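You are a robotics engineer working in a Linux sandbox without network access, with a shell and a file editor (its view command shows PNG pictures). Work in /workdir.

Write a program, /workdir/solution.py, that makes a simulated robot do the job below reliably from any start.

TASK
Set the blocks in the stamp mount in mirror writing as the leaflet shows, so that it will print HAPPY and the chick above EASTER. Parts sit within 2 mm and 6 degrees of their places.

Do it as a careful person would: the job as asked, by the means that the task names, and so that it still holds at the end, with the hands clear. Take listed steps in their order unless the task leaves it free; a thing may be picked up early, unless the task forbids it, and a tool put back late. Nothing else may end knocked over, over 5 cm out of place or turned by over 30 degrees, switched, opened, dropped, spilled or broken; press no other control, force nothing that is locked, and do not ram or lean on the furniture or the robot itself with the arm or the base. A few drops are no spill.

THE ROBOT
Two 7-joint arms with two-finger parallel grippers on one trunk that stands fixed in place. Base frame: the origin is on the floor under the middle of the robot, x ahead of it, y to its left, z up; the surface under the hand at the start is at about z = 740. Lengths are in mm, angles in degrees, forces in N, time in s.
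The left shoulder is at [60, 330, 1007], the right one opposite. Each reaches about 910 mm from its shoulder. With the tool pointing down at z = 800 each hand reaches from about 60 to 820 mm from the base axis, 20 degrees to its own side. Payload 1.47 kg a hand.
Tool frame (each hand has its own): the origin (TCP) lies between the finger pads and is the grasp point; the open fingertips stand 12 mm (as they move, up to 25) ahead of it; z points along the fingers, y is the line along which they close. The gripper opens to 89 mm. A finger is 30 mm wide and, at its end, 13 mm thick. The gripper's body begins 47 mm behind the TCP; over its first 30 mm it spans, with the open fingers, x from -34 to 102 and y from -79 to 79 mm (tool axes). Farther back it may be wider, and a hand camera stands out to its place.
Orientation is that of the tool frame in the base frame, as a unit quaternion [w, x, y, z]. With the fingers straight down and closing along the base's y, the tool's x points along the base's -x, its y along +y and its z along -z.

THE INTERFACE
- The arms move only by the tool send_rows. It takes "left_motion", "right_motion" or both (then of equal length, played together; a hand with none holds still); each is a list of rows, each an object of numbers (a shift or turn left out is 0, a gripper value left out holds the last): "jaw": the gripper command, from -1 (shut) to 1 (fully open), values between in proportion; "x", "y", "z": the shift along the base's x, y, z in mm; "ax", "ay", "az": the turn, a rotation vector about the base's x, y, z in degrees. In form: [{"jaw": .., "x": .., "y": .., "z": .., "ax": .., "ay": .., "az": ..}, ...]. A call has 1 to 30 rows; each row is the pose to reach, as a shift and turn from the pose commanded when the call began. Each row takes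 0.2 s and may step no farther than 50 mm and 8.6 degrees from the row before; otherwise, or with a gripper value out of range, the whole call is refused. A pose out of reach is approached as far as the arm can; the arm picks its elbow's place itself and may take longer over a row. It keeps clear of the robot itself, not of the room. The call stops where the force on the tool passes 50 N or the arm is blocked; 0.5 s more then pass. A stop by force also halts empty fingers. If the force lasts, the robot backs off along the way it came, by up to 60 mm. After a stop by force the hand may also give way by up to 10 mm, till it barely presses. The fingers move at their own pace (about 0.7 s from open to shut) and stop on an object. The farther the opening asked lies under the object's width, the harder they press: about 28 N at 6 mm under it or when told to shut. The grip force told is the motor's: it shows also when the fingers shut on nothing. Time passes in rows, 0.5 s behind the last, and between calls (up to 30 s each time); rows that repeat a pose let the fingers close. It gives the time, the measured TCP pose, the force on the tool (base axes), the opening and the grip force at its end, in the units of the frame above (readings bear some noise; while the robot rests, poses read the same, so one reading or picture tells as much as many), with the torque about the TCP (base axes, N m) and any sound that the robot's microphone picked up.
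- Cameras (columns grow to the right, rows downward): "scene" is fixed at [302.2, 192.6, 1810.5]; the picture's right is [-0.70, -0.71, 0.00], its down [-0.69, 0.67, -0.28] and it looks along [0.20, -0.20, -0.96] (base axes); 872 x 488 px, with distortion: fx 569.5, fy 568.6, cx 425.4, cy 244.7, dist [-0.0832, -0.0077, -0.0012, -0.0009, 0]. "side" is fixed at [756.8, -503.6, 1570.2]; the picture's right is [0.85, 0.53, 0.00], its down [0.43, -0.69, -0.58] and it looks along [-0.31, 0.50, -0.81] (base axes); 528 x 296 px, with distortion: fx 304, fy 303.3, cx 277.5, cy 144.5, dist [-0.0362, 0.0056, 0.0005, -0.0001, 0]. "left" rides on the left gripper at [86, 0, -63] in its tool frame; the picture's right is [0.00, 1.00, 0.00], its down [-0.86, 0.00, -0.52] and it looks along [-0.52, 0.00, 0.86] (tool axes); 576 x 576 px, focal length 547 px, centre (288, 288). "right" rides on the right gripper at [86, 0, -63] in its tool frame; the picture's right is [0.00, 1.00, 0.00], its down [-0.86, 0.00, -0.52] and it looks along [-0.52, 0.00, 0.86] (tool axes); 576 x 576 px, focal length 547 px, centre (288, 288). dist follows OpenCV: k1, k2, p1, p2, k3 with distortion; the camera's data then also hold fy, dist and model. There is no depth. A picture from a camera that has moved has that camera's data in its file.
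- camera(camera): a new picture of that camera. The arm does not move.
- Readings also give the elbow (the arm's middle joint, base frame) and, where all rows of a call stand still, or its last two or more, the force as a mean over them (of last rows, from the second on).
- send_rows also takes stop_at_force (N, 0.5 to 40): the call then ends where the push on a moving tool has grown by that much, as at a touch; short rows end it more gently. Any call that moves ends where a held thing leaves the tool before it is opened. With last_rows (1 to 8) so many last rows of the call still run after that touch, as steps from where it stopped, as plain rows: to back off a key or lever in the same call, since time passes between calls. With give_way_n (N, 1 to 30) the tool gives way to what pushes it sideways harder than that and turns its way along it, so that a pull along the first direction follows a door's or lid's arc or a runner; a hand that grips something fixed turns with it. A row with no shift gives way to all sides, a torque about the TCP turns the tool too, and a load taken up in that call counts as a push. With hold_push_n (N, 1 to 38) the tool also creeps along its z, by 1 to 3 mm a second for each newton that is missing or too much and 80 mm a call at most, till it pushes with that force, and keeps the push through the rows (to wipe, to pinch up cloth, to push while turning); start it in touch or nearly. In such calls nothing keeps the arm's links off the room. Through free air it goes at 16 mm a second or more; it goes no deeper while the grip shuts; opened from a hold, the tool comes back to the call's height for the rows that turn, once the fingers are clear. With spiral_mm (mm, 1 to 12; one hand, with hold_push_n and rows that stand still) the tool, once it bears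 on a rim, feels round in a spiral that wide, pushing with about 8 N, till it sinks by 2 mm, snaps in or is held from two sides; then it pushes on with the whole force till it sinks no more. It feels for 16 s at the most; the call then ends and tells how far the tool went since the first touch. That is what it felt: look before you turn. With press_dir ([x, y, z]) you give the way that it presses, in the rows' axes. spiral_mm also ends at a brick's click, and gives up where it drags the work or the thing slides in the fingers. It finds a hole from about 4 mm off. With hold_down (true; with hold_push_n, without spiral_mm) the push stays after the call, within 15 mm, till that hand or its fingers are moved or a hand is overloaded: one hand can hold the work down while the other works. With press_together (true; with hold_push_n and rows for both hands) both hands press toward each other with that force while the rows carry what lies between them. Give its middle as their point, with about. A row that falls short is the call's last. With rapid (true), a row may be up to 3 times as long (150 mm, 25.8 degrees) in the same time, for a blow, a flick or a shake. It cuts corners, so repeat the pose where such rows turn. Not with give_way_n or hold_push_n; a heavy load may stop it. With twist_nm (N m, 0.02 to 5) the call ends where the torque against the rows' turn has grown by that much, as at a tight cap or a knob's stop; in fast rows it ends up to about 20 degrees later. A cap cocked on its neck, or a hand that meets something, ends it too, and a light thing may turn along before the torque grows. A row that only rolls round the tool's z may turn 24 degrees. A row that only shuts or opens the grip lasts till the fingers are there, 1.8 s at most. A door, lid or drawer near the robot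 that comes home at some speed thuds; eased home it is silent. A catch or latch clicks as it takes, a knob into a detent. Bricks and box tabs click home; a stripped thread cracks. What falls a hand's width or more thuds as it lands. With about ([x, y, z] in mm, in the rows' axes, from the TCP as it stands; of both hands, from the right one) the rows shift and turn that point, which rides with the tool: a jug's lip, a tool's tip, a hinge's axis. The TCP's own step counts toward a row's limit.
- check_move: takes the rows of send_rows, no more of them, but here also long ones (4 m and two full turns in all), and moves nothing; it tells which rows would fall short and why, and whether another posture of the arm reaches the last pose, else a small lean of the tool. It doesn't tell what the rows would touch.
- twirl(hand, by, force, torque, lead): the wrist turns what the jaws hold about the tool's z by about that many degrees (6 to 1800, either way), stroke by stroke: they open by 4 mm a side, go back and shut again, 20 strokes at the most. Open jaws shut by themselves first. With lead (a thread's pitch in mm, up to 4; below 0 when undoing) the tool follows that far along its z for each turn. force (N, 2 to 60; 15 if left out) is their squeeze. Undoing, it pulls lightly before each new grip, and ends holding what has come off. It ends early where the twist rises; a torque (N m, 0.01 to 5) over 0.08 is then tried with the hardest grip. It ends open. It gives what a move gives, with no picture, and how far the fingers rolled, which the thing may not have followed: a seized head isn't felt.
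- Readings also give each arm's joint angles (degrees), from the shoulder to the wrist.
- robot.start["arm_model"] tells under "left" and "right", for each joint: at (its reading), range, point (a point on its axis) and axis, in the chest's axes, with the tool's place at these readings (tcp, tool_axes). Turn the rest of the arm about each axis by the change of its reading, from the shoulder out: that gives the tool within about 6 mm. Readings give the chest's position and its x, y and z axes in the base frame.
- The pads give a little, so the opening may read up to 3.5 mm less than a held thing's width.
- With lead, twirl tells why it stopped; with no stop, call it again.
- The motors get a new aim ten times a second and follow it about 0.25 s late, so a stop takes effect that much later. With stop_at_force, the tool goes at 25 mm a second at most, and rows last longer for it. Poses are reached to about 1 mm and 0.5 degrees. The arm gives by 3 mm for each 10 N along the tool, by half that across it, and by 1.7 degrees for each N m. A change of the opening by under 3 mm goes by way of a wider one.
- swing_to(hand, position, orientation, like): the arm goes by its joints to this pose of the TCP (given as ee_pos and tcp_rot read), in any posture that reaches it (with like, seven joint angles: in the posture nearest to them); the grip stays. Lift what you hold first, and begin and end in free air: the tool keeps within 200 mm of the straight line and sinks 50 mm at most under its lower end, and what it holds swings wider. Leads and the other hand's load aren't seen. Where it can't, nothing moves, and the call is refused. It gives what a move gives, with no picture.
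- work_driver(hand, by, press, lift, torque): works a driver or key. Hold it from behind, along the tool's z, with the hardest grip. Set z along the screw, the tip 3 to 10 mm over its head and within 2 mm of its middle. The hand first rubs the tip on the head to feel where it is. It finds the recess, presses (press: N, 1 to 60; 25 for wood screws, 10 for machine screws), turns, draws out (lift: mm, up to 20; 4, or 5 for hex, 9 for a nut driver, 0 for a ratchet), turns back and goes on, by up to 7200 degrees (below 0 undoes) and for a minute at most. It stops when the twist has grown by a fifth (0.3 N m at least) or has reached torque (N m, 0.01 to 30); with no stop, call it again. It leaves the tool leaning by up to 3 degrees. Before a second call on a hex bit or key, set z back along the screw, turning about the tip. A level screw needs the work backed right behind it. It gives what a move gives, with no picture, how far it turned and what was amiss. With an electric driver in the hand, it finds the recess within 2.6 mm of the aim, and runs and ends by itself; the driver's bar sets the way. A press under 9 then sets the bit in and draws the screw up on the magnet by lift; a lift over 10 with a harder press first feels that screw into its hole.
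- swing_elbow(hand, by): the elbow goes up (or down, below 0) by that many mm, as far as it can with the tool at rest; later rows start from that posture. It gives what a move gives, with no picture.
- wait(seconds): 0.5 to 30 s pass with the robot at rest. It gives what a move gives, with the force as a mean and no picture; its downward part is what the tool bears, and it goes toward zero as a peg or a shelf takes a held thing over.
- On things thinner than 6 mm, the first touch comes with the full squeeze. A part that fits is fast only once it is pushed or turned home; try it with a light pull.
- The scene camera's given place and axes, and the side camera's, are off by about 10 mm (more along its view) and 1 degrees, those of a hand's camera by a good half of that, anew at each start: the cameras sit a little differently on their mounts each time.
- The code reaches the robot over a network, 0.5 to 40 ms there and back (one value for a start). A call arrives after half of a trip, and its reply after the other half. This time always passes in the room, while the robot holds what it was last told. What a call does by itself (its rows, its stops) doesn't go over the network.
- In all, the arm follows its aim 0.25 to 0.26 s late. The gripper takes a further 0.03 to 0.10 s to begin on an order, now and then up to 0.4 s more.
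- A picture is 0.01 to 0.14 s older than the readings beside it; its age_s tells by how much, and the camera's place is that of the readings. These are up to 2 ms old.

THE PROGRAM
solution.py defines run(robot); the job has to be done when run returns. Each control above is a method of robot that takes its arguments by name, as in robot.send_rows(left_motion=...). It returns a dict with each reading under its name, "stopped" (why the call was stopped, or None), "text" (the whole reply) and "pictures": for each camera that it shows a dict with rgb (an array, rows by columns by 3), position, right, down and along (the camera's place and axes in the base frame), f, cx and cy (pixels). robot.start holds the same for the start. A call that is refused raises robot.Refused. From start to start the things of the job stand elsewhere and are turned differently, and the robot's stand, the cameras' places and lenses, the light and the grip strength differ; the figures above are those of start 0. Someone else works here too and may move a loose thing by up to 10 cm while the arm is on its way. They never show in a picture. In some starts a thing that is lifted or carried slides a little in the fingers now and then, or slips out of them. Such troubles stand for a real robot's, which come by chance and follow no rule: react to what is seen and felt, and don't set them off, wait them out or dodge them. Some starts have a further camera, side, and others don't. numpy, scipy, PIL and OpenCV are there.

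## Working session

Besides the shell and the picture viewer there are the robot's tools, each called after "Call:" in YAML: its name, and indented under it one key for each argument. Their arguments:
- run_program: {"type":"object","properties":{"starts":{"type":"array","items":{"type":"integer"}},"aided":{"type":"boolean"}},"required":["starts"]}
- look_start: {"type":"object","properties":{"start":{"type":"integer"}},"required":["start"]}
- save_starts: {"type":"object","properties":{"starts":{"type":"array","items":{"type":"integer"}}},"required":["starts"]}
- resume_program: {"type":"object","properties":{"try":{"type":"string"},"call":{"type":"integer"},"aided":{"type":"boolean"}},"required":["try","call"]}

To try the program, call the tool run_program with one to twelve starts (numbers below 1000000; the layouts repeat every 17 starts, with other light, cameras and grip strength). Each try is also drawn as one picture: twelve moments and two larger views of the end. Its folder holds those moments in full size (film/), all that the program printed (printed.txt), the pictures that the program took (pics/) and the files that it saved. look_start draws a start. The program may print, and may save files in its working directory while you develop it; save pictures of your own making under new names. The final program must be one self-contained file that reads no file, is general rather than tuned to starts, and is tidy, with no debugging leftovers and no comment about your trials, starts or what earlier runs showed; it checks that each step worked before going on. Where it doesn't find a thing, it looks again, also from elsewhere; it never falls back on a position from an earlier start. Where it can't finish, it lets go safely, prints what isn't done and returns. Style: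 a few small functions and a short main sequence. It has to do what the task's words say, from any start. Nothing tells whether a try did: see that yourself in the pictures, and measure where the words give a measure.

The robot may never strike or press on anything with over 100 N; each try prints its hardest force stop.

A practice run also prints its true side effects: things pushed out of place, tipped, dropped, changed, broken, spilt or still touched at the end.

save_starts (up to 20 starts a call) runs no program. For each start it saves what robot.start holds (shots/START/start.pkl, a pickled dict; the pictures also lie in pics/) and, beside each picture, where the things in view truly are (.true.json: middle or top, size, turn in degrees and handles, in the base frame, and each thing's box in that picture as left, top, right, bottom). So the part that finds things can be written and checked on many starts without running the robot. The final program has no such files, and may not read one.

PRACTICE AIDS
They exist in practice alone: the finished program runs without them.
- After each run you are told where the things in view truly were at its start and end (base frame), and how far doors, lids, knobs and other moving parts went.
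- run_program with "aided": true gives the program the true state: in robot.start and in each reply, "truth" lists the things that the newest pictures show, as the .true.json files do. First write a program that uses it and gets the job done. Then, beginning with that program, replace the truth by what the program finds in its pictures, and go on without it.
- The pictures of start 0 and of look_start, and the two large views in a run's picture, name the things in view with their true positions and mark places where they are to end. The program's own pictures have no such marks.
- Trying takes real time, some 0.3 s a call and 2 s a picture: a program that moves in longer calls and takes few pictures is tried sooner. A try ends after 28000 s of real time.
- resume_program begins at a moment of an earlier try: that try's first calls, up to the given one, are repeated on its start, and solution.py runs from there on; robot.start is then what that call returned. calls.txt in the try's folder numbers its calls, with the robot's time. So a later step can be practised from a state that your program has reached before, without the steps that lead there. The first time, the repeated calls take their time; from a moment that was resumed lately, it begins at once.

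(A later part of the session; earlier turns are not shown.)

```bash
cd /workdir; ls -la runs/002_start0 runs/002_start0/pics | head -40; grep -E '^(left|right) ->|^dict' runs/002_start0/printed.txt | cut -c1-330; head -22 runs/002_start0/printed.txt | tail -20; head -8 runs/002_start0/calls.txt | cut -c1-300
```

```text
runs/002_start0:
total 17820
drwxr-xr-x 4 agent agent     4096 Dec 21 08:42 .
drwxr-xr-x 3 agent agent     4096 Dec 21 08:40 ..
-rw-r--r-- 1 agent agent      931 Jan  1  1970 calls.txt
drwxr-xr-x 2 agent agent     4096 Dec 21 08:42 film
-rw-r--r-- 1 agent agent  1238653 Jan  1  1970 film.png
-rw-r--r-- 1 agent agent 16964998 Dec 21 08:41 log.pkl
drwxr-xr-x 2 agent agent     4096 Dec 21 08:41 pics
-rw-r--r-- 1 agent agent    14868 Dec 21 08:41 printed.txt
-rw-r--r-- 1 agent agent     2390 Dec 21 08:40 solution.py

runs/002_start0/pics:
total 7744
drwxr-xr-x 2 agent agent   4096 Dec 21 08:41 .
drwxr-xr-x 4 agent agent   4096 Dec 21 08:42 ..
-rw-r--r-- 1 agent agent    189 Jan  1  1970 000_left.json
-rw-r--r-- 1 agent agent 380457 Jan  1  1970 000_left.png
-rw-r--r-- 1 agent agent    195 Jan  1  1970 000_right.json
-rw-r--r-- 1 agent agent 405680 Jan  1  1970 000_right.png
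-rw-r--r-- 1 agent agent    275 Jan  1  1970 000_scene.json
-rw-r--r-- 1 agent agent 555962 Jan  1  1970 000_scene.png
-rw-r--r-- 1 agent agent    275 Jan  1  1970 000_side.json
-rw-r--r-- 1 agent agent 227696 Jan  1  1970 000_side.png
-rw-r--r-- 1 agent agent    190 Jan  1  1970 003_right.json
-rw-r--r-- 1 agent agent 378689 Jan  1  1970 003_right.png
-rw-r--r-- 1 agent agent    188 Jan  1  1970 005_right.json
-rw-r--r-- 1 agent agent 364157 Jan  1  1970 005_right.png
-rw-r--r-- 1 agent agent    190 Jan  1  1970 008_right.json
-rw-r--r-- 1 agent agent 416605 Jan  1  1970 008_right.png
-rw-r--r-- 1 agent agent    196 Jan  1  1970 010_right.json
-rw-r--r-- 1 agent agent 439709 Jan  1  1970 010_right.png
-rw-r--r-- 1 agent agent    195 Jan  1  1970 012_right.json
-rw-r--r-- 1 agent agent 405160 Jan  1  1970 012_right.png
-rw-r--r-- 1 agent agent    195 Jan  1  1970 015_right.json
-rw-r--r-- 1 agent agent 410071 Jan  1  1970 015_right.png
-rw-r--r-- 1 agent agent    194 Jan  1  1970 017_right.json
-rw-r--r-- 1 agent agent 384748 Jan  1  1970 017_right.png
-rw-r--r-- 1 agent agent    194 Jan  1  1970 019_right.json
-rw-r--r-- 1 agent agent 425604 Jan  1  1970 019_right.png
left -> [ 350.  420. 1050.] got [ 349.3  417.7 1050.2] rot err [-0.11  0.    0.11] stop None gap 88.9 F [0.0, 0.1, -0.8] t 2.0 pics [] J [34.5, -45.8, -35.1, 133.0, -24.3, 87.4, -170.4]
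dict_keys(['stopped', 'text', 't', 'left_ee_pos', 'left_tcp_rot', 'left_ft_force', 'left_torque', 'left_finger_gap', 'left_gripper_force', 'left_joint angles', 'left_elbow', 'right_ee_pos', 'right_tcp_rot', 'right_ft_force', 'right_torque', 'right_finger_gap', 'right_gripper_force', 'right_joint angles', 'right_elbow', "left joi
right -> [481.4  25.  896. ] got [479.8  26.4 893.2] rot err [-0.11  0.    0.11] stop None gap 88.7 F [0.1, -0.9, 0.1] t 3.9 pics [] J [80.0, 26.5, -45.9, 103.5, 21.8, 59.4, -154.3]
right -> [511.6  25.  846. ] got [512.4  22.8 846.4] rot err [0.   0.   0.11] stop None gap 88.7 F [-0.6, 0.1, 0.7] t 5.0 pics [] J [72.4, 34.2, -41.2, 99.9, 26.5, 56.1, -159.1]
right -> [436.7  25.  877.8] got [436.7  25.8 879.6] rot err [ 0.41  0.04 -0.26] stop None gap 88.7 F [0.5, 0.2, 0.3] t 6.5 pics [] J [118.0, 20.7, -70.9, 131.3, 1.2, 25.2, -129.4]
right -> [486.8  11.8 896. ] got [487.6  10.9 896.4] rot err [-0.27 -0.24  0.18] stop None gap 88.7 F [0.1, 0.5, 0.2] t 8.9 pics [] J [4.9, 22.8, 38.4, 104.7, -17.0, 58.2, -175.0]
right -> [500.    6.4 896. ] got [494.8   8.6 896. ] rot err [ -0.16   0.   -14.13] stop None gap 88.7 F [-0.2, -0.1, -0.5] t 11.2 pics [] J [-17.4, 90.1, 109.8, 97.6, -87.4, 109.8, -175.2]
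right -> [500.   42.7 836. ] got [495.1   8.  893.9] rot err [ -0.16   0.   -13.97] stop None gap 88.7 F [0.0, -0.2, 0.5] t 12.7 pics [] J [-16.1, 94.1, 113.0, 97.8, -91.0, 113.4, -175.3]
right -> [481.4 -12.6 889.4] got [481.2 -13.9 888.5] rot err [ 0.04  0.04 -0.23] stop None gap 88.7 F [-0.1, 0.5, 0.9] t 15.4 pics [] J [-36.9, 99.7, 108.5, 116.5, -86.6, 91.2, -101.1]
right -> [486.8  38.2 896. ] got [486.7  39.  895.9] rot err [ 0.27 -0.24  0.08] stop None gap 88.7 F [-0.1, 0.3, 0.2] t 17.6 pics [] J [-14.8, 83.1, 103.8, 95.0, -82.0, 102.8, -53.2]
right -> [500.   43.6 896. ] got [499.4  45.  897.2] rot err [-0.24  0.08  0.16] stop None gap 88.7 F [0.0, 0.9, 0.4] t 19.5 pics [] J [-12.7, 80.6, 101.4, 90.5, -80.2, 101.5, -10.5]
right -> [500.    7.3 836. ] got [501.2   8.9 838.7] rot err [-0.24  0.08  0.16] stop None gap 88.7 F [-0.1, 0.1, -0.5] t 20.6 pics [] J [-20.6, 86.5, 98.5, 99.7, -85.0, 98.0, -10.5]
dict_keys(['stopped', 'text', 'taken', 'truth', 'pictures'])
right -> [ 480. -200.  900.] got [ 478.5 -203.6  895.5] rot err [ 0.    0.46 -0.11] stop None gap 88.7 F [-0.1, -0.7, -0.4] t 23.7 pics [] J [-55.5, 91.9, 111.7, 122.9, -79.1, 109.3, -110.9]
right -> [ 480. -200.  785.] got [ 482.7 -197.6  785.8] rot err [-0.34 -0.11 -0.11] stop None gap 88.7 F [-1.0, -0.7, -0.4] t 25.6 pics [] J [-58.5, 98.5, 97.4, 127.3, -92.5, 101.2, -111.9]
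right -> [ 480. -200.  750.] got [ 479.7 -200.6  760.3] rot err [ 0.11 -0.    0.  ] stop stopped in row 10 (right hand): the force on the tool changed by as much as was asked; the commanded pose now lies on the row's line, as far along as the tool got gap 88.7 F [-0.6, -0.9, 0.6] t 28.2 pics [] J [-60.2, 97.0, 92.7, 128.4, -93.9
right -> [ 480. -200.  790.] got [ 480.6 -200.7  791.3] rot err [-0.11 -0.11  0.  ] stop None gap 88.7 F [0.0, 0.4, -1.0] t 29.1 pics [] J [-59.5, 94.4, 96.6, 127.9, -89.7, 98.1, -111.9]
right -> [ 480. -200.  785.] got [ 480.2 -200.3  784.9] rot err [ 0.11  0.23 -0.11] stop None gap 66.9 F [-0.7, -0.1, -0.4] t 30.6 pics [] J [-59.7, 95.7, 96.1, 127.9, -90.6, 98.3, -112.1]
right -> [ 480. -200.  750.] got [ 479.5 -199.5  767.4] rot err [-0.11  0.    0.  ] stop stopped in row 8 (right hand): the force on the tool changed by as much as was asked; the commanded pose now lies on the row's line, as far along as the tool got gap 66.9 F [0.0, 0.1, -0.2] t 32.6 pics [] J [-59.9, 96.1, 93.5, 128.1, -92.5, 
right -> [ 480. -200.  790.] got [ 479.4 -199.3  788.1] rot err [0. 0. 0.] stop None gap 66.9 F [0.2, 0.1, -0.7] t 33.6 pics [] J [-59.6, 94.4, 96.1, 127.9, -89.6, 97.5, -111.9]
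right -> [ 480. -200.  785.] got [ 480.7 -200.   785.6] rot err [ 0.34 -0.23 -0.11] stop None gap 44.0 F [-0.2, 0.2, 0.0] t 35.1 pics [] J [-60.1, 94.7, 95.7, 128.2, -90.2, 96.9, -112.1]
right -> [ 480. -200.  750.] got [ 479.9 -200.7  771.8] rot err [0.   0.11 0.  ] stop stopped in row 7 (right hand): the force on the tool changed by as much as was asked; the commanded pose now lies on the row's line, as far along as the tool got gap 44.0 F [-1.0, -0.4, 0.1] t 37.0 pics [] J [-60.4, 95.7, 93.9, 128.4, -92.0, 96
right -> [ 480. -200.  790.] got [ 479.8 -199.5  790.2] rot err [-0.   -0.11 -0.  ] stop None gap 44.0 F [0.0, 0.0, -0.3] t 37.9 pics [] J [-60.0, 94.3, 96.2, 128.2, -89.5, 97.1, -111.9]
right -> [ 480. -200.  785.] got [ 480.1 -201.2  785.2] rot err [0.   0.23 0.34] stop None gap 36.3 F [-0.2, -0.2, 0.4] t 39.4 pics [] J [-59.9, 94.2, 95.6, 127.9, -89.7, 97.0, -112.6]
right -> [ 480. -200.  750.] got [ 479.7 -201.1  772.7] rot err [0. 0. 0.] stop stopped in row 6 (right hand): the force on the tool changed by as much as was asked; the commanded pose now lies on the row's line, as far along as the tool got gap 36.3 F [-0.5, 0.1, 0.1] t 41.1 pics [] J [-60.1, 95.4, 94.0, 128.1, -91.6, 96.5, -11
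right -> [ 480. -200.  790.] got [ 480.8 -200.1  790.3] rot err [0.   0.   0.11] stop None gap 36.3 F [0.7, -0.4, 0.9] t 42.0 pics [] J [-59.6, 94.0, 96.3, 127.6, -89.2, 97.4, -112.6]
right -> [ 480. -200.  785.] got [ 480.7 -199.3  785.5] rot err [0.   0.23 0.  ] stop None gap 26.8 F [-0.4, -0.2, 0.9] t 43.5 pics [] J [-59.6, 94.1, 95.5, 127.7, -89.7, 96.9, -112.0]
right -> [ 480. -200.  750.] got [ 480.2 -200.2  773.1] rot err [0. 0. 0.] stop stopped in row 6 (right hand): the force on the tool changed by as much as was asked; the commanded pose now lies on the row's line, as far along as the tool got gap 26.8 F [0.7, -0.3, 0.4] t 45.1 pics [] J [-60.0, 94.3, 93.7, 128.0, -91.0, 95.6, -11
right -> [ 480. -200.  790.] got [ 479.1 -199.4  789.5] rot err [ 0.   -0.11  0.  ] stop None gap 26.8 F [-0.4, 0.4, -0.2] t 46.0 pics [] J [-59.8, 93.1, 95.8, 128.0, -88.7, 96.5, -111.9]
right -> [ 480. -200.  785.] got [ 481.  -199.7  785.8] rot err [-0.34 -0.23  0.  ] stop None gap 18.2 F [-0.2, 0.1, 0.7] t 47.5 pics [] J [-59.6, 93.0, 95.1, 127.9, -89.5, 96.1, -111.8]
right -> [ 480. -200.  750.] got [ 480.3 -199.5  773.3] rot err [0. 0. 0.] stop stopped in row 6 (right hand): the force on the tool changed by as much as was asked; the commanded pose now lies on the row's line, as far along as the tool got gap 18.2 F [-0.1, -0.4, 0.4] t 49.3 pics [] J [-59.8, 93.5, 93.4, 128.1, -90.9, 95.0, -1
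right -> [ 480. -200.  790.] got [ 481.1 -198.6  790.4] rot err [0. 0. 0.] stop None gap 18.2 F [0.4, -0.3, -0.4] t 50.2 pics [] J [-59.4, 92.1, 95.5, 127.7, -88.6, 95.9, -111.7]
right -> [ 480. -200.  785.] got [ 479.3 -200.4  786. ] rot err [ 0.46 -0.23  0.  ] stop None gap 0.1 F [0.1, -0.4, -0.1] t 51.7 pics [] J [-60.5, 92.7, 94.9, 128.4, -89.1, 95.1, -112.1]
right -> [ 480. -200.  750.] got [ 477.8 -201.5  772.3] rot err [0. 0. 0.] stop stopped in row 7 (right hand): the force on the tool changed by as much as was asked; the commanded pose now lies on the row's line, as far along as the tool got gap 0.1 F [-1.1, -0.2, 0.5] t 53.6 pics [] J [-61.0, 92.9, 92.9, 128.9, -90.5, 93.7, -11
right -> [ 480. -200.  790.] got [ 480.8 -200.1  790. ] rot err [0. 0. 0.] stop None gap 0.1 F [-1.0, 0.4, 0.1] t 54.5 pics [] J [-60.3, 91.6, 95.1, 128.1, -88.1, 94.6, -112.2]
left_ee_pos: [349.3, 417.7, 1050.2]
left_tcp_rot: [0.0, -0.001, 1.0, -0.001]
left_ft_force: [0.0, 0.1, -0.8]
left_torque: [0.02, 0.0, 0.01]
left_finger_gap: 88.9
left_gripper_force: 0.1
left_joint angles: [34.5, -45.8, -35.1, 133.0, -24.3, 87.4, -170.4]
left_elbow: [-71.9, 456.2, 1242.7]
right_ee_pos: [441.3, -139.4, 1058.4]
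right_tcp_rot: [0.0, -0.001, 1.0, 0.0]
right_ft_force: [-0.1, -0.2, -0.4]
right_torque: [0.0, 0.01, 0.01]
right_finger_gap: 88.7
right_gripper_force: 0.0
right_joint angles: [83.4, -17.0, -49.4, 112.7, -13.1, 78.9, -142.2]
right_elbow: [96.3, -386.9, 1295.9]
left joints allow a turn about the tool's z of: [60.0, -360.0]
chest position: [-0.2, -0.3, 1006.9]
chest axes: [[1.0, 0.0001, 0.0], [-0.0001, 1.0, 0.0001], [0.0, -0.0001, 1.0]]
dict_keys(['stopped', 'text', 't', 'left_ee_pos', 'left_tcp_rot', 'left_ft_force', 'left_torque', 'left_finger_gap', 'left_gripper_force', 'left_joint angles', 'left_elbow', 'right_ee_pos', 'right_tcp_rot', 'right_ft_force', 'right_torque', 'right_finger_gap', 'right_gripper_force', 'right_joint angles', 'right_elbow', "left joints allow a turn about the tool's z of", 'chest position', 'chest axes', 'truth', 'pictures'])
1 2.0 s send_rows
2 3.9 s send_rows
3 3.9 s camera
4 5.0 s send_rows
5 5.0 s camera
6 6.5 s send_rows
7 6.5 s camera
8 8.9 s send_rows
```

```bash
cd /workdir; python3 -c "
import cv2,numpy as np,pickle
L=pickle.load(open('runs/002_start0/log.pkl','rb'))
ims=[l[2]['pictures'][l[1]]['rgb'][...,::-1] for l in L]
print(L[0][2]['text'],L[0][2]['taken'],L[0][2]['truth'][:2] if isinstance(L[0][2]['truth'],list) else L[0][2]['truth'])
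sel=[ims[i] for i in (0,1,2,8,9,14)]
cv2.imwrite(f'v/a.png',np.vstack([np.hstack(sel[i:i+3]) for i in (0,3)]))
"
```

```text
taken  [{'name': 'letter block', 'centre': [649.0, 40.0, 764.0], 'size': [21.0, 27.0, 31.0], 'yaw': 15.0, 'tilt': 0, 'foot_top_z': [748.0, 779.0]}, {'name': 'letter block', 'centre': [651.0, 197.0, 764.0], 'size': [21.0, 27.0, 32.0], 'yaw': -146.0, 'tilt': 0, 'foot_top_z': [748.0, 780.0]}]
```

View /workdir/v/a.png

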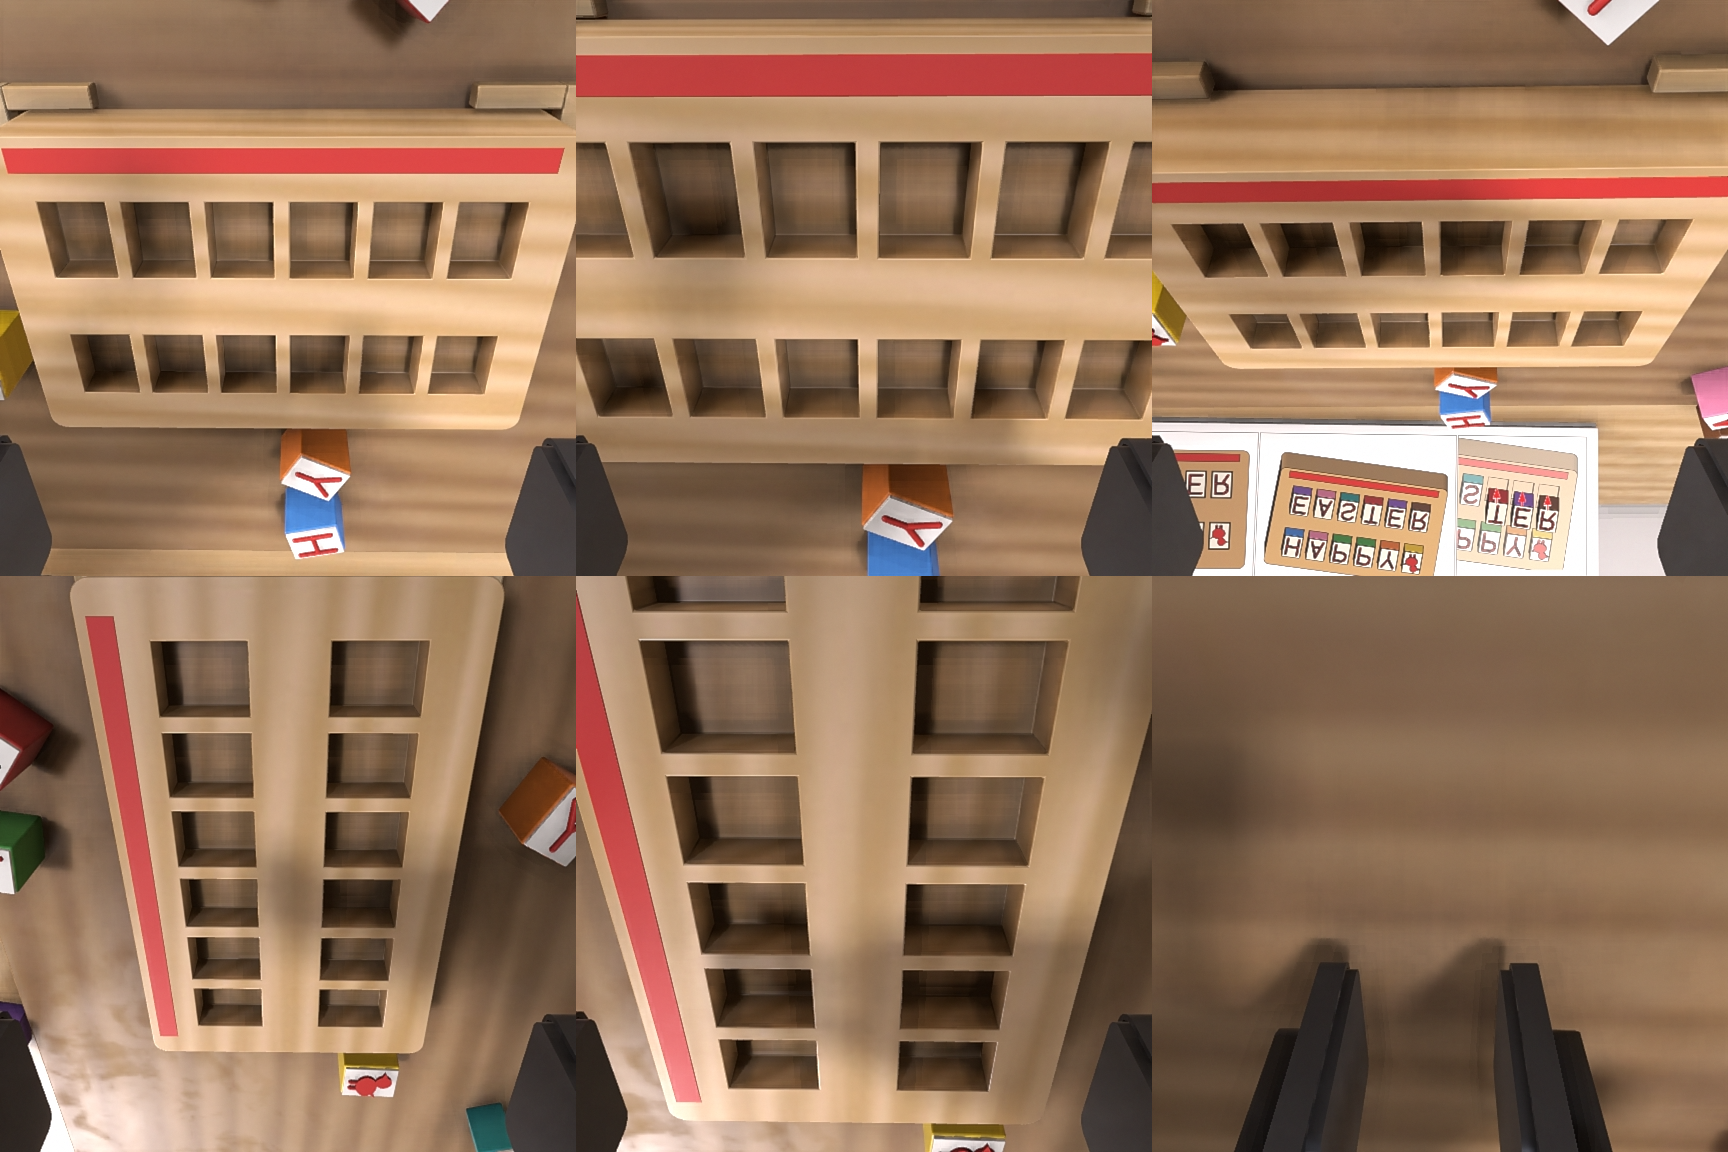

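View /workdir/runs/002_start0/film.png

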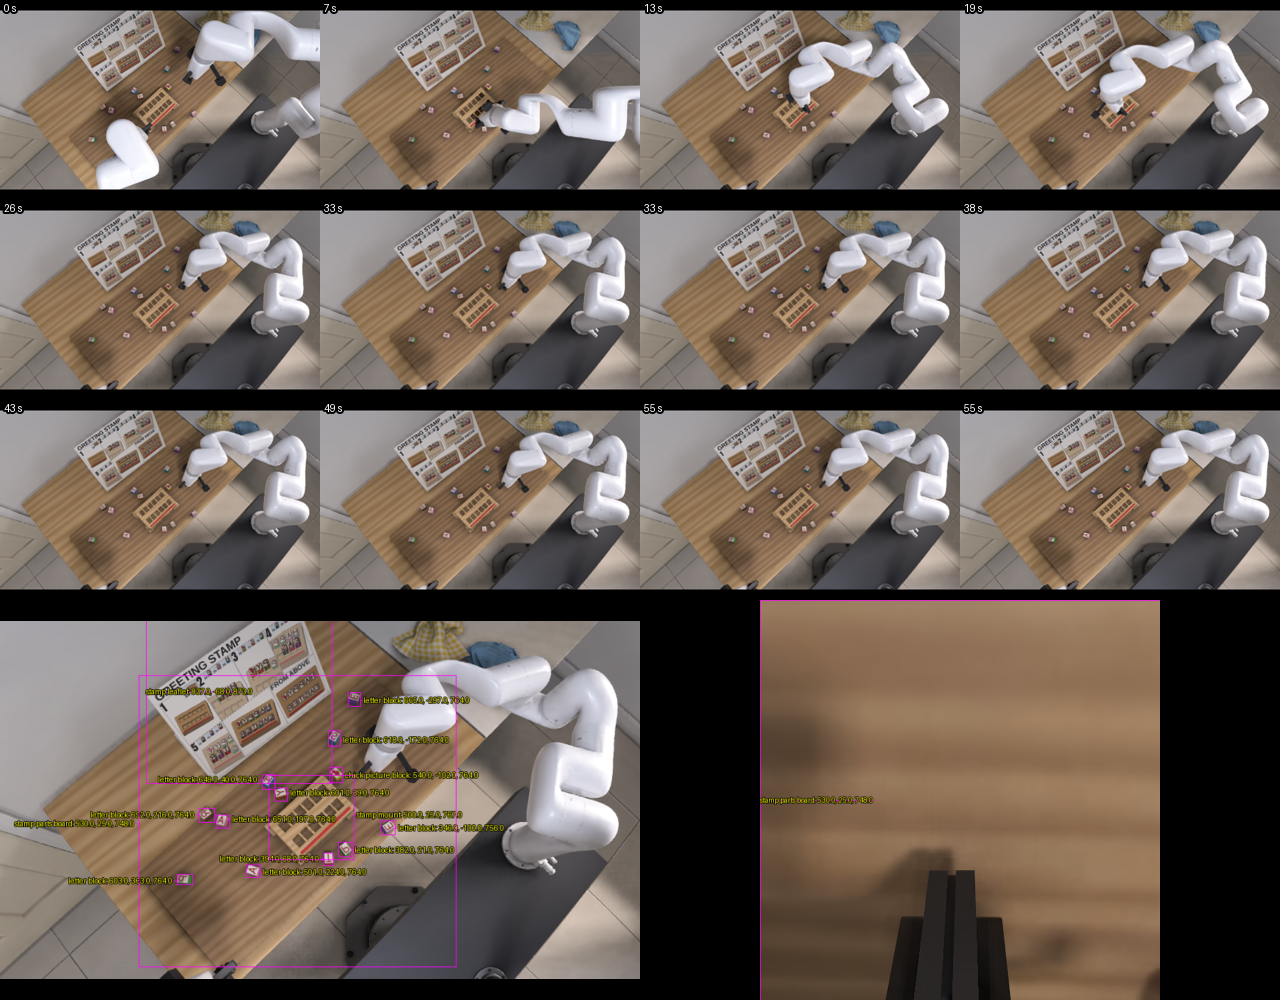

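```bash
cd /workdir; cat > dev/geo.py <<'E'
import numpy as np,cv2,pickle
from scipy.spatial.transform import Rotation as Rot
def camR(p): 
    R=np.array([p['right'],p['down'],p['along']]).T
    u,s,vt=np.linalg.svd(R); return u@vt
def proj(p,P,R=None,c=None):
    R=camR(p) if R is None else R; c=p['position'] if c is None else c
    q=(P-c)@R
    x,y=q[...,0]/q[...,2],q[...,1]/q[...,2]
    if 'dist' in p:
        k1,k2,p1,p2,k3=p['dist']; r=x*x+y*y; g=1+k1*r+k2*r*r+k3*r**3
        x,y=x*g+2*p1*x*y+p2*(r+2*x*x),y*g+p1*(r+2*y*y)+2*p2*x*y
    return np.stack([p['f']*x+p['cx'],p.get('fy',p['f'])*y+p['cy']],-1)
def rect(p,x0,x1,y0,y1,z,s,**k):
    X,Y=np.meshgrid(np.arange(x1,x0,-1/s),np.arange(y1,y0,-1/s),indexing='ij')
    uv=proj(p,np.stack([X,Y,X*0+z],-1),**k).astype(np.float32)
    return cv2.remap(p['rgb'],uv[...,0],uv[...,1],cv2.INTER_CUBIC)
E
python3 -c "
import sys; sys.path.append('dev')
from geo import *
L=pickle.load(open('runs/002_start0/log.pkl','rb'))
im=rect(L[8][2]['pictures']['right'],430,570,-85,135,786,6)[...,::-1].copy()
for x in range(430,571,10): cv2.line(im,(0,(570-x)*6),(12,(570-x)*6),(255,255,255)); cv2.putText(im,str(x-500),(14,(570-x)*6+4),0,.4,(255,255,255))
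for y in range(-85,136,10): cv2.line(im,((135-y)*6,0),((135-y)*6,12),(255,255,255)); cv2.putText(im,str(y-25),((135-y)*6-8,24),0,.4,(255,255,255))
cv2.imwrite('v/a.png',im)
"
```

```text
(no output)
```

View /workdir/v/a.png

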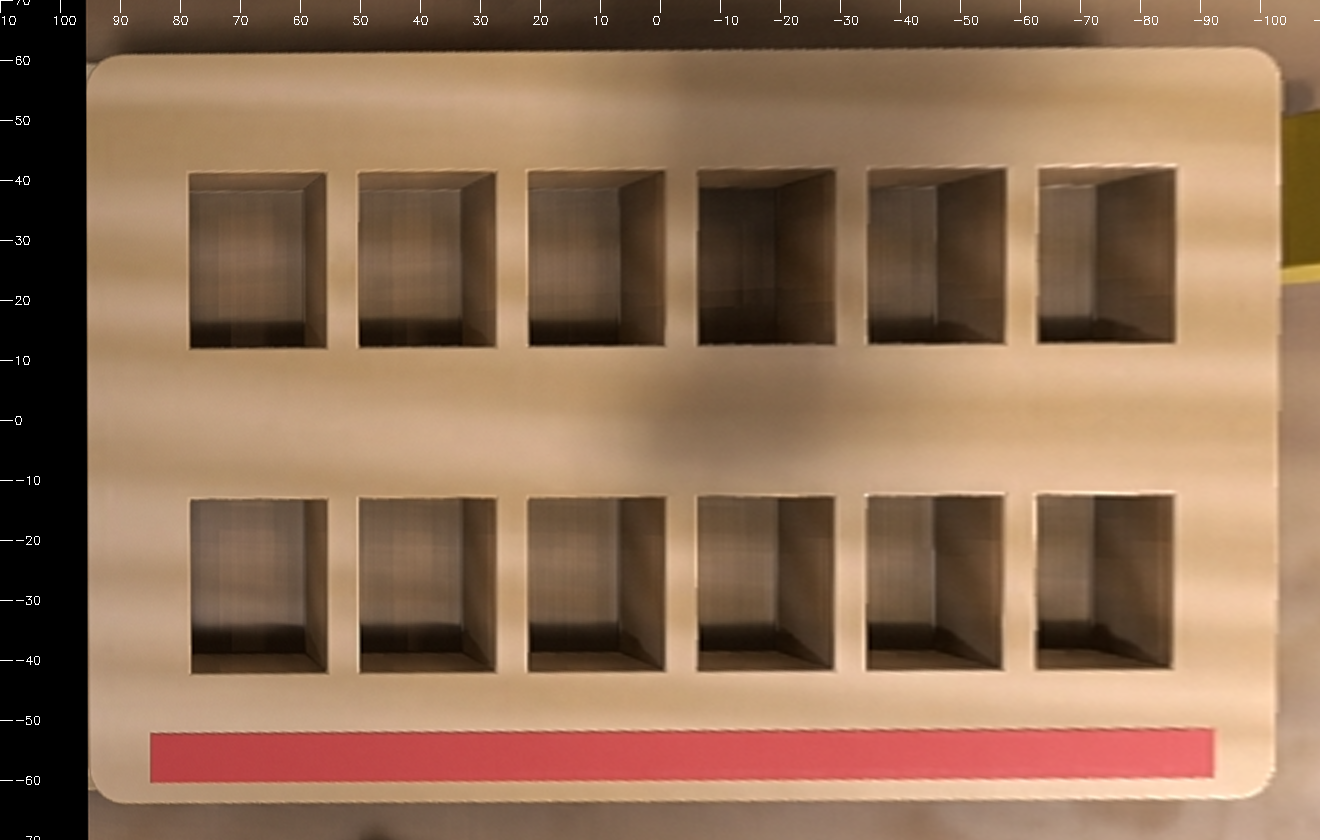

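```bash
cd /workdir; cat > dev/fit1.py <<'E'
import sys; sys.path.append('dev')
from geo import *
from scipy.optimize import least_squares
from scipy.ndimage import map_coordinates
np.set_printoptions(precision=3,suppress=True,linewidth=150)
L=pickle.load(open(sys.argv[1],'rb'))
pics=[l[2]['pictures'][l[1]] for l in L if l[0]=='mount']
def model(g):
    pitch,w,l,row,sl,sw,sx,cx=g
    P=[];N=[]
    def box(cx,cy,hx,hy,n,m):
        for s in (-1,1):
            for t in np.linspace(-.75,.75,n): P.append([cx+s*hx,cy+t*hy,0]);N.append([s,0,0])
            for t in np.linspace(-.75,.75,m): P.append([cx+t*hx,cy+s*hy,0]);N.append([0,s,0])
    for r in (-1,1):
        for k in range(6): box(cx+r*row/2,(k-2.5)*pitch,l/2,w/2,4,4)
    box(sx,0,sw/2,sl/2,20,3)
    return np.array(P),np.array(N,float)
def cam(p,c):
    R=camR(p); return R@Rot.from_rotvec(c[3:6],degrees=True).as_matrix(), p['position']+R@c[:3]
def pr(p,P,c):
    R,o=cam(p,c); q=(P-o)@R; x=q[:,:2]/q[:,2:]
    return x*(1+c[7]*(x*x).sum(1,keepdims=True))*p['f']*(1+c[6]/100)+[p['cx']-.5,p['cy']-.5]
def W(P,m): return P@Rot.from_rotvec([m[4],m[5],m[3]],degrees=True).as_matrix().T+m[:3]
g=np.array([27,22.2,28.2,52,170,8,-54,0.]); m=np.array([500,25,786,0,0,0.]); c=np.zeros(8); c[:3]=[0,0,7]
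G=[cv2.GaussianBlur(p['rgb'].astype(np.float32),(0,0),.8) for p in pics]
def meas(g,m,cs,rng):
    out=[]
    P,N=model(g)
    for p,im,c in zip(pics,G,cs):
        a=pr(p,W(P,m),c); T=np.cross(N,[0,0,1]); t=pr(p,W(P+T*.1,m),c)-a; t/=np.linalg.norm(t,axis=1,keepdims=True)
        n=np.c_[t[:,1],-t[:,0]]; n*=np.sign(((pr(p,W(P+N*.1,m),c)-a)*n).sum(1))[:,None]
        s=np.arange(-rng,rng+.01,.25); q=a[:,None]+n[:,None]*s[None,:,None]
        v=map_coordinates(np.log(im[...,1]+10),[q[...,1],q[...,0]],order=3,mode='nearest')
        d=np.gradient(v,axis=1); k=d.argmax(1)
        ok=(k>0)&(k<len(s)-1)&(d.max(1)>.008)&(a>6).all(1)&(a<570).all(1)
        out.append((np.where(ok)[0],(a+n*s[k][:,None])[ok],n[ok]))
    return out
# per view free
cs=[]
for p,im in zip(pics,G):
    best=None; P,N=model(g); gr=np.log(im[...,1]+10)
    for dz in (0,3,6,9):
      for dx in np.arange(-8,8.1,1):
        for dy in np.arange(-8,8.1,1):
            c1=np.r_[dx,dy,dz,0,0,0,0,0]
            a=pr(p,W(P+N*.8,m),c1);b=pr(p,W(P-N*.8,m),c1)
            sc=(map_coordinates(gr,a.T[::-1],order=1,mode='nearest')-map_coordinates(gr,b.T[::-1],order=1,mode='nearest')).sum()
            if best is None or sc>best[0]: best=sc,c1
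    cs.append(best[1])
for rng in (6,3):
    M=meas(g,m,cs,rng)
    for i,p in enumerate(pics):
        P,_=model(g); idx,e,n=M[i]
        r=least_squares(lambda x:((pr(p,W(P[idx],m),np.r_[x,0,0])-e)*n).sum(1),cs[i][:6],loss='cauchy',f_scale=.5)
        cs[i]=np.r_[r.x,0,0]
        if rng==3: print(i,r.x,np.median(abs(r.fun)))
M=meas(g,m,cs,3)
for mode in ('fixf','free'):
    def un(x):
        c=x[14:22].copy()
        if mode=='fixf': c[6:]=0
        return x[:8],x[8:14],c
    def res(x,split=False):
        g,m,c=un(x); P,_=model(np.r_[g[:7],0])
        r=[((pr(p,W(P[idx],m),c)-e)*n).sum(1) for p,(idx,e,n) in zip(pics,M)]
        return r if split else np.concatenate(r)
    r=least_squares(res,np.r_[g,m,np.mean(cs,0)],loss='cauchy',f_scale=.5)
    print(mode,*un(r.x),sep='\n'); print(np.array([np.median(abs(a)) for a in res(r.x,True)]))
E
python3 dev/fit1.py runs/002_start0/log.pkl
```

```text
0 [ 3.748 -5.528  5.895 -0.284 -0.827 -0.103] 0.44880580100459544
1 [ 3.471 -4.737  6.3   -0.314 -0.851 -0.125] 0.5349222552733233
2 [ 3.706 -4.063  5.83  -0.047 -0.789 -0.091] 0.5005596059353797
3 [ 6.072 -3.043  6.002  0.249 -1.307 -0.242] 0.49967347593075917
4 [ 5.228 -1.454  5.848  0.642 -1.    -0.173] 0.5058285339668811
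5 [ 5.372 -1.192  5.931  0.631 -0.943 -0.144] 0.5085995266346784
6 [ 4.486 -4.996  5.622 -0.204 -1.045 -0.215] 0.45986815536848413
7 [ 1.667 -3.201  5.444  0.265 -0.51   0.009] 0.47715758040389744
8 [ 3.414 -1.679  6.068  0.366 -1.006 -0.17 ] 0.48153249695041606
9 [ 3.957 -2.219  6.481  0.332 -1.274 -0.317] 0.5415499848249439
fixf
[ 26.844  21.631  27.55   51.716 169.228   7.84  -53.061 -25.401]
[500.865  25.011 785.817  -0.258   0.253   0.074]
[ 3.293 -2.228  8.213  0.351 -0.716  0.248  0.     0.   ]
[0.524 0.326 0.224 0.201 0.334 0.634 0.184 0.422 0.327 0.356]
free
[ 26.748  21.552  27.453  51.534 168.616   7.809 -52.882  31.209]
[500.863  25.007 785.808  -0.26    0.27    0.067]
[ 3.268 -2.239  8.127  0.341 -0.71   0.258  0.394  0.002]
[0.495 0.335 0.23  0.198 0.376 0.627 0.168 0.417 0.324 0.352]
```

```bash
cd /workdir; sed -i 's/v=map_coordinates(np.log(im\[...,1\]+10)/v=map_coordinates(im[...,1]\/120/' dev/fit1.py; cat >> dev/fit1.py <<'E'
def res(x,split=False):
    P,_=model(np.r_[27,x[:6],0]); C=x[8:].reshape(-1,6)
    r=[((pr(p,W(P[idx],m),np.r_[c,x[6:8]])-e)*n).sum(1) for p,(idx,e,n),c in zip(pics,M,C)]
    return r if split else np.concatenate(r)
r=least_squares(res,np.r_[g[1:7],0,0,np.array(cs)[:,:6].ravel()],loss='cauchy',f_scale=.3)
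print(r.x[:8]); print(np.array([np.median(abs(a)) for a in res(r.x,True)]))
C=r.x[8:].reshape(-1,6)
# mount pose in the nominal camera frame -> hand-eye with per view residual
obs=[]
for p,c in zip(pics,C):
    R,o=cam(p,c); obs.append((R.T,R.T@(m[:3]-o)))
def res2(x):
    out=[]
    for p,(Rc,t) in zip(pics,obs):
        R,o=cam(p,x[:6]); out.append(np.r_[o+R@t-x[6:9],3*(Rot.from_matrix(R@Rc).as_rotvec(degrees=True)-x[9:12])])
    return np.array(out)
r=least_squares(lambda x:res2(x).ravel(),np.r_[C.mean(0),500,25,786,0,0,0]); print(r.x); print(res2(r.x)/[1,1,1,3,3,3])
E
python3 dev/fit1.py runs/002_start0/log.pkl | tail -22
```

```text
[  26.853   21.821   27.774   51.725  169.455    7.98   -53.054 -242.534]
[500.811  24.997 785.838  -0.258   0.25    0.066]
[ 3.262 -2.231  8.129  0.352 -0.71   0.248  0.     0.   ]
[0.522 0.283 0.222 0.201 0.31  0.581 0.153 0.447 0.25  0.285]
free
[  26.753   21.739   27.672   51.536  168.809    7.953  -52.867 -124.264]
[500.81   24.994 785.831  -0.255   0.265   0.057]
[ 3.23  -2.241  8.06   0.342 -0.701  0.253  0.395  0.002]
[0.499 0.317 0.213 0.19  0.338 0.571 0.144 0.464 0.246 0.291]
[ 21.959  27.95   52.035 170.369   8.014 -53.397   0.384  -0.   ]
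[0.137 0.141 0.137 0.105 0.118 0.12  0.118 0.09  0.112 0.154]
[  3.488  -2.558   6.545   0.23   -0.762  -0.047 500.893  25.023 785.886   0.117   0.031  -0.014]
[[ 0.297 -0.143 -0.048  0.04   0.002  0.016]
 [-0.312  0.224  0.244  0.025 -0.005  0.01 ]
 [-0.04  -0.201  0.022 -0.038  0.02   0.011]
 [-0.119  0.03   0.014  0.043  0.019  0.019]
 [-0.176  0.152  0.139 -0.014 -0.019 -0.024]
 [ 0.087 -0.236  0.07  -0.054 -0.013 -0.002]
 [ 0.122  0.079 -0.19   0.014  0.032  0.009]
 [ 0.321 -0.151 -0.151 -0.056 -0.104  0.004]
 [-0.078  0.167 -0.16   0.041 -0.011 -0.006]
 [-0.102  0.081  0.059 -0.001  0.079 -0.037]]
```

```bash
cd /workdir; cat > dev/base.py <<'E'
import numpy as np, pickle, time
from scipy.spatial.transform import Rotation as Rot
LOG=[]
def Rq(q): return Rot.from_quat([q[1],q[2],q[3],q[0]])
DOWN=Rot.from_quat([0,1,0,0])
def down(yaw,tx=0,ty=0): return Rot.from_euler('z',yaw,degrees=True)*Rot.from_rotvec([tx,ty,0],degrees=True)*DOWN
class B:
    def __init__(s,robot):
        s.r=robot; s.s=dict(robot.start); s.cmd={h:s.pose(h) for h in('left','right')}
    def upd(s,rep):
        s.s.update(rep); return rep
    def pose(s,h): return np.array(s.s[h+'_ee_pos']),Rq(s.s[h+'_tcp_rot'])
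    def move(s,h,p=None,R=None,jaw=None,step=40,hold=1,**kw):
        p0,R0=s.cmd[h]
        p=p0 if p is None else np.array(p,float); R=R0 if R is None else R
        d=p-p0; rv=(R*R0.inv()).as_rotvec(degrees=True)
        n=int(max(1,np.ceil(np.linalg.norm(d)/step),np.ceil(np.linalg.norm(rv)/8.0)))
        rows=[]
        for i in list(range(1,n+1))+[n]*hold:
            f=i/n
            row=dict(zip(('x','y','z','ax','ay','az'),map(float,np.r_[d*f,rv*f])))
            if jaw is not None: row['jaw']=jaw
            rows.append(row)
        rep=s.upd(s.r.send_rows(**{h+'_motion':rows},**kw))
        p1,R1=s.pose(h)
        s.cmd[h]=(p,R) if not rep['stopped'] else (p1,R)
        print(h,'->',p.round(1),'err',(p1-p).round(1),'rot err',(R1*R.inv()).as_rotvec(degrees=True).round(2),'stop',rep['stopped'],'gap',rep[h+'_finger_gap'],'F',rep[h+'_ft_force'],'t',rep['t'], 'J',rep[h+'_joint angles'], rep['text'].split('chest axes')[1].split('\n')[1:])
        return rep
    def pic(s,c,tag=''):
        rep=s.r.camera(camera=c)
        LOG.append((tag,c,rep,{k:v for k,v in s.s.items() if k!='pictures'})); return rep
    def look(s,h,M,R,dist,tag,**k):
        cam=np.array(M)-R.apply([-0.52,0,0.86])*dist
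        s.move(h,cam-R.apply([86,0,-63]),R,**k); return s.pic(h,tag)
def save(): pickle.dump(LOG,open('log.pkl','wb'))
E
cat dev/base.py > solution.py; cat >> solution.py <<'E'
def run(robot):
    b=B(robot)
    b.move('left',[350,420,1050])
    b.move('right',[474,-42,860],down(-90))
    p=np.array([474,-42,860.])
    for k in range(2): b.move('right',hold=2)
    for d in ([.3,0,0],[.3,0,0],[.3,0,0],[.3,0,0],[-.3,0,0],[-.3,0,0],[-.3,0,0],[-.3,0,0],[0,.5,0],[0,.5,0],[0,.5,0],[0,-.5,0],[0,-.5,0],[0,-.5,0],[0,0,-5],[0,0,-5],[0,0,-5],[0,0,-5],[0,0,5],[0,0,5],[0,0,-5],[0,0,-5],[2,0,0],[0,2,0],[-2,0,0],[0,-2,0]):
        p=p+d; b.move('right',p)
    b.move('right',[450,-60,980],down(-45))
    T=np.array([450,-60,1010.])
    b.move('left',[300,200,1050],down(-45,0,-30))
    b.look('left',T,down(-45,0,-59),330,'grip')
    b.move('right',jaw=-0.2,hold=4); b.pic('left','grip')
    b.look('left',T-[0,0,30],down(-45,0,-59),210,'grip')
    b.move('right',R=down(-135)); b.pic('left','grip')
    b.look('left',T+[0,0,40],down(-45,0,-59),380,'grip')
    b.move('right',R=down(-225)); b.pic('left','grip')
    save()
E
```

```text
(no output)
```

Call:
run_program:
  starts: [0]
  aided: true

```text
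start 0: the program ran to its end; ended at 49 s after 44 calls; force stops 0; side effects: none; picture: runs/003_start0/film.png
truly, at the start (base frame, mm): letter block middle [649.0, 40.0, 764.0], turned 15.0 degrees; letter block middle [651.0, 197.0, 764.0], turned -146.0 degrees; letter block middle [382.0, 21.0, 764.0], turned 82.0 degrees; letter block middle [603.0, 363.0, 764.0], turned -49.0 degrees; letter block middle [601.0, 39.0, 764.0], turned -28.0 degrees; chick picture block middle [540.0, -102.0, 764.0], turned -92.0 degrees; letter block middle [346.0, -100.0, 756.0], turned 169.0 degrees; letter block middle [501.0, 224.0, 764.0], turned -60.0 degrees; letter block middle [618.0, -172.0, 764.0], turned 17.0 degrees; letter block middle [394.0, 68.0, 764.0], turned 51.0 degrees; letter block middle [665.0, -297.0, 764.0], turned 117.0 degrees; letter block middle [692.0, 216.0, 764.0], turned -4.0 degrees; stamp mount middle [500.0, 25.0, 767.0], turned -90.0 degrees; stamp parts board middle [530.0, 25.0, 748.0], turned -90.0 degrees
truly, at the end (base frame, mm): letter block middle [649.0, 40.0, 764.0], turned 15.0 degrees; letter block middle [651.0, 197.0, 764.0], turned -146.0 degrees; letter block middle [382.0, 21.0, 764.0], turned 82.0 degrees; letter block middle [603.0, 363.0, 764.0], turned -49.0 degrees; letter block middle [601.0, 39.0, 764.0], turned -28.0 degrees; chick picture block middle [540.0, -102.0, 764.0], turned -92.0 degrees; letter block middle [346.0, -100.0, 756.0], turned 169.0 degrees; letter block middle [501.0, 224.0, 764.0], turned -60.0 degrees; letter block middle [618.0, -172.0, 764.0], turned 17.0 degrees; letter block middle [394.0, 68.0, 764.0], turned 51.0 degrees; letter block middle [665.0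, -297.0, 764.0], turned 117.0 degrees; letter block middle [692.0, 216.0, 764.0], turned -4.0 degrees; stamp mount middle [500.0, 25.0, 767.0], turned -90.0 degrees; stamp parts board middle [530.0, 25.0, 748.0], turned -90.0 degrees; stamp leaflet middle [837.0, -68.0, 873.0], turned -93.0 degrees
 88.7 F [-0.9, -0.1, 1.0] t 25.4 J [78.4, 21.1, -46.5, 118.1, 20.6, 48.9, -69.9] []
right -> [474. -42. 845.] err [ 0.8 -1.4  0.2] rot err [ 0.16  0.   -0.  ] stop None gap 88.7 F [0.1, 0.0, -0.5] t 26.3 J [78.0, 21.7, -46.0, 118.1, 21.1, 48.3, -70.3] []
right -> [474. -42. 840.] err [ 0.7 -1.   0.2] rot err [ 0.24  0.08 -0.  ] stop None gap 88.7 F [0.2, 0.1, -0.8] t 27.2 J [77.5, 22.3, -45.5, 118.3, 21.7, 47.7, -70.7] []
right -> [476. -42. 840.] err [ 0.1 -1.   0.3] rot err [ 0.24  0.08 -0.  ] stop None gap 88.7 F [0.4, 0.6, 0.4] t 28.1 J [77.3, 22.5, -45.4, 118.0, 21.9, 47.8, -70.8] []
right -> [476. -40. 840.] err [ 0.1 -0.6  0.5] rot err [ 0.16  0.   -0.  ] stop None gap 88.7 F [0.1, 0.4, 0.1] t 29.0 J [77.3, 22.7, -45.2, 117.7, 21.9, 47.9, -70.7] []
right -> [474. -40. 840.] err [ 0.2 -0.7  0.3] rot err [ 0.24  0.08 -0.08] stop None gap 88.7 F [-0.4, 0.0, -0.1] t 29.9 J [77.5, 22.5, -45.3, 118.0, 21.8, 47.8, -70.4] []
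right -> [474. -42. 840.] err [ 0.5 -0.2  0.4] rot err [ 0.24  0.08 -0.08] stop None gap 88.7 F [0.3, -0.2, -0.4] t 30.8 J [77.5, 22.3, -45.3, 118.2, 21.7, 47.7, -70.5] []
right -> [450. -60. 980.] err [ 0.9 -1.4  0.6] rot err [ 0.09  0.21 -0.03] stop None gap 88.7 F [-0.2, 0.4, -0.5] t 32.7 J [80.3, 0.8, -46.1, 114.0, 0.9, 65.6, -101.2] []
left -> [ 300.  200. 1050.] err [-1.2 -2.4  0. ] rot err [0.04 0.14 0.08] stop None gap 88.9 F [-0.3, -0.6, -0.1] t 34.8 J [71.2, -82.3, -28.4, 158.1, -36.9, 72.8, -163.7] []
left -> [ 285.   105.  1050.3] err [-0.7 -2.   2.7] rot err [-0.09  0.09  0.11] stop None gap 88.9 F [-0.7, -0.4, -0.4] t 36.3 J [64.8, -85.2, -27.8, 178.1, -58.4, 33.2, -143.5] []
right -> [450. -60. 980.] err [ 0.8 -1.5  0.7] rot err [ 0.09  0.21 -0.03] stop None gap 35.6 F [-0.4, -0.2, 0.9] t 38.2 J [80.3, 0.9, -46.1, 113.9, 0.9, 65.6, -101.2] []
left -> [ 370.3   19.7 1020.7] err [-1.6 -0.1  0.4] rot err [-0.06 -0.1   0.14] stop None gap 88.9 F [-0.1, -0.6, 0.1] t 40.5 J [72.4, -34.0, -37.4, 151.9, -116.0, 6.7, -83.4] []
right -> [450. -60. 980.] err [ 0.7 -0.2  0.4] rot err [0.11 0.04 0.18] stop None gap 35.6 F [0.1, 0.9, 0.5] t 43.6 J [76.8, 0.8, -42.4, 114.0, 0.6, 65.5, -11.1] []
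left -> [ 249.5  140.5 1090.2] err [ 0.2 -1.3  0.6] rot err [-0.1  -0.08 -0.  ] stop None gap 88.9 F [0.9, 0.9, -0.1] t 46.2 J [70.3, -104.3, -15.9, 176.1, -41.9, 54.2, -151.2] []
right -> [450. -60. 980.] err [-0.2 -0.4 -0.1] rot err [ 0.11 -0.04  0.08] stop None gap 35.6 F [0.4, 0.2, -0.3] t 49.4 J [73.4, 0.4, -38.8, 114.5, 0.4, 65.1, 79.3] []
```

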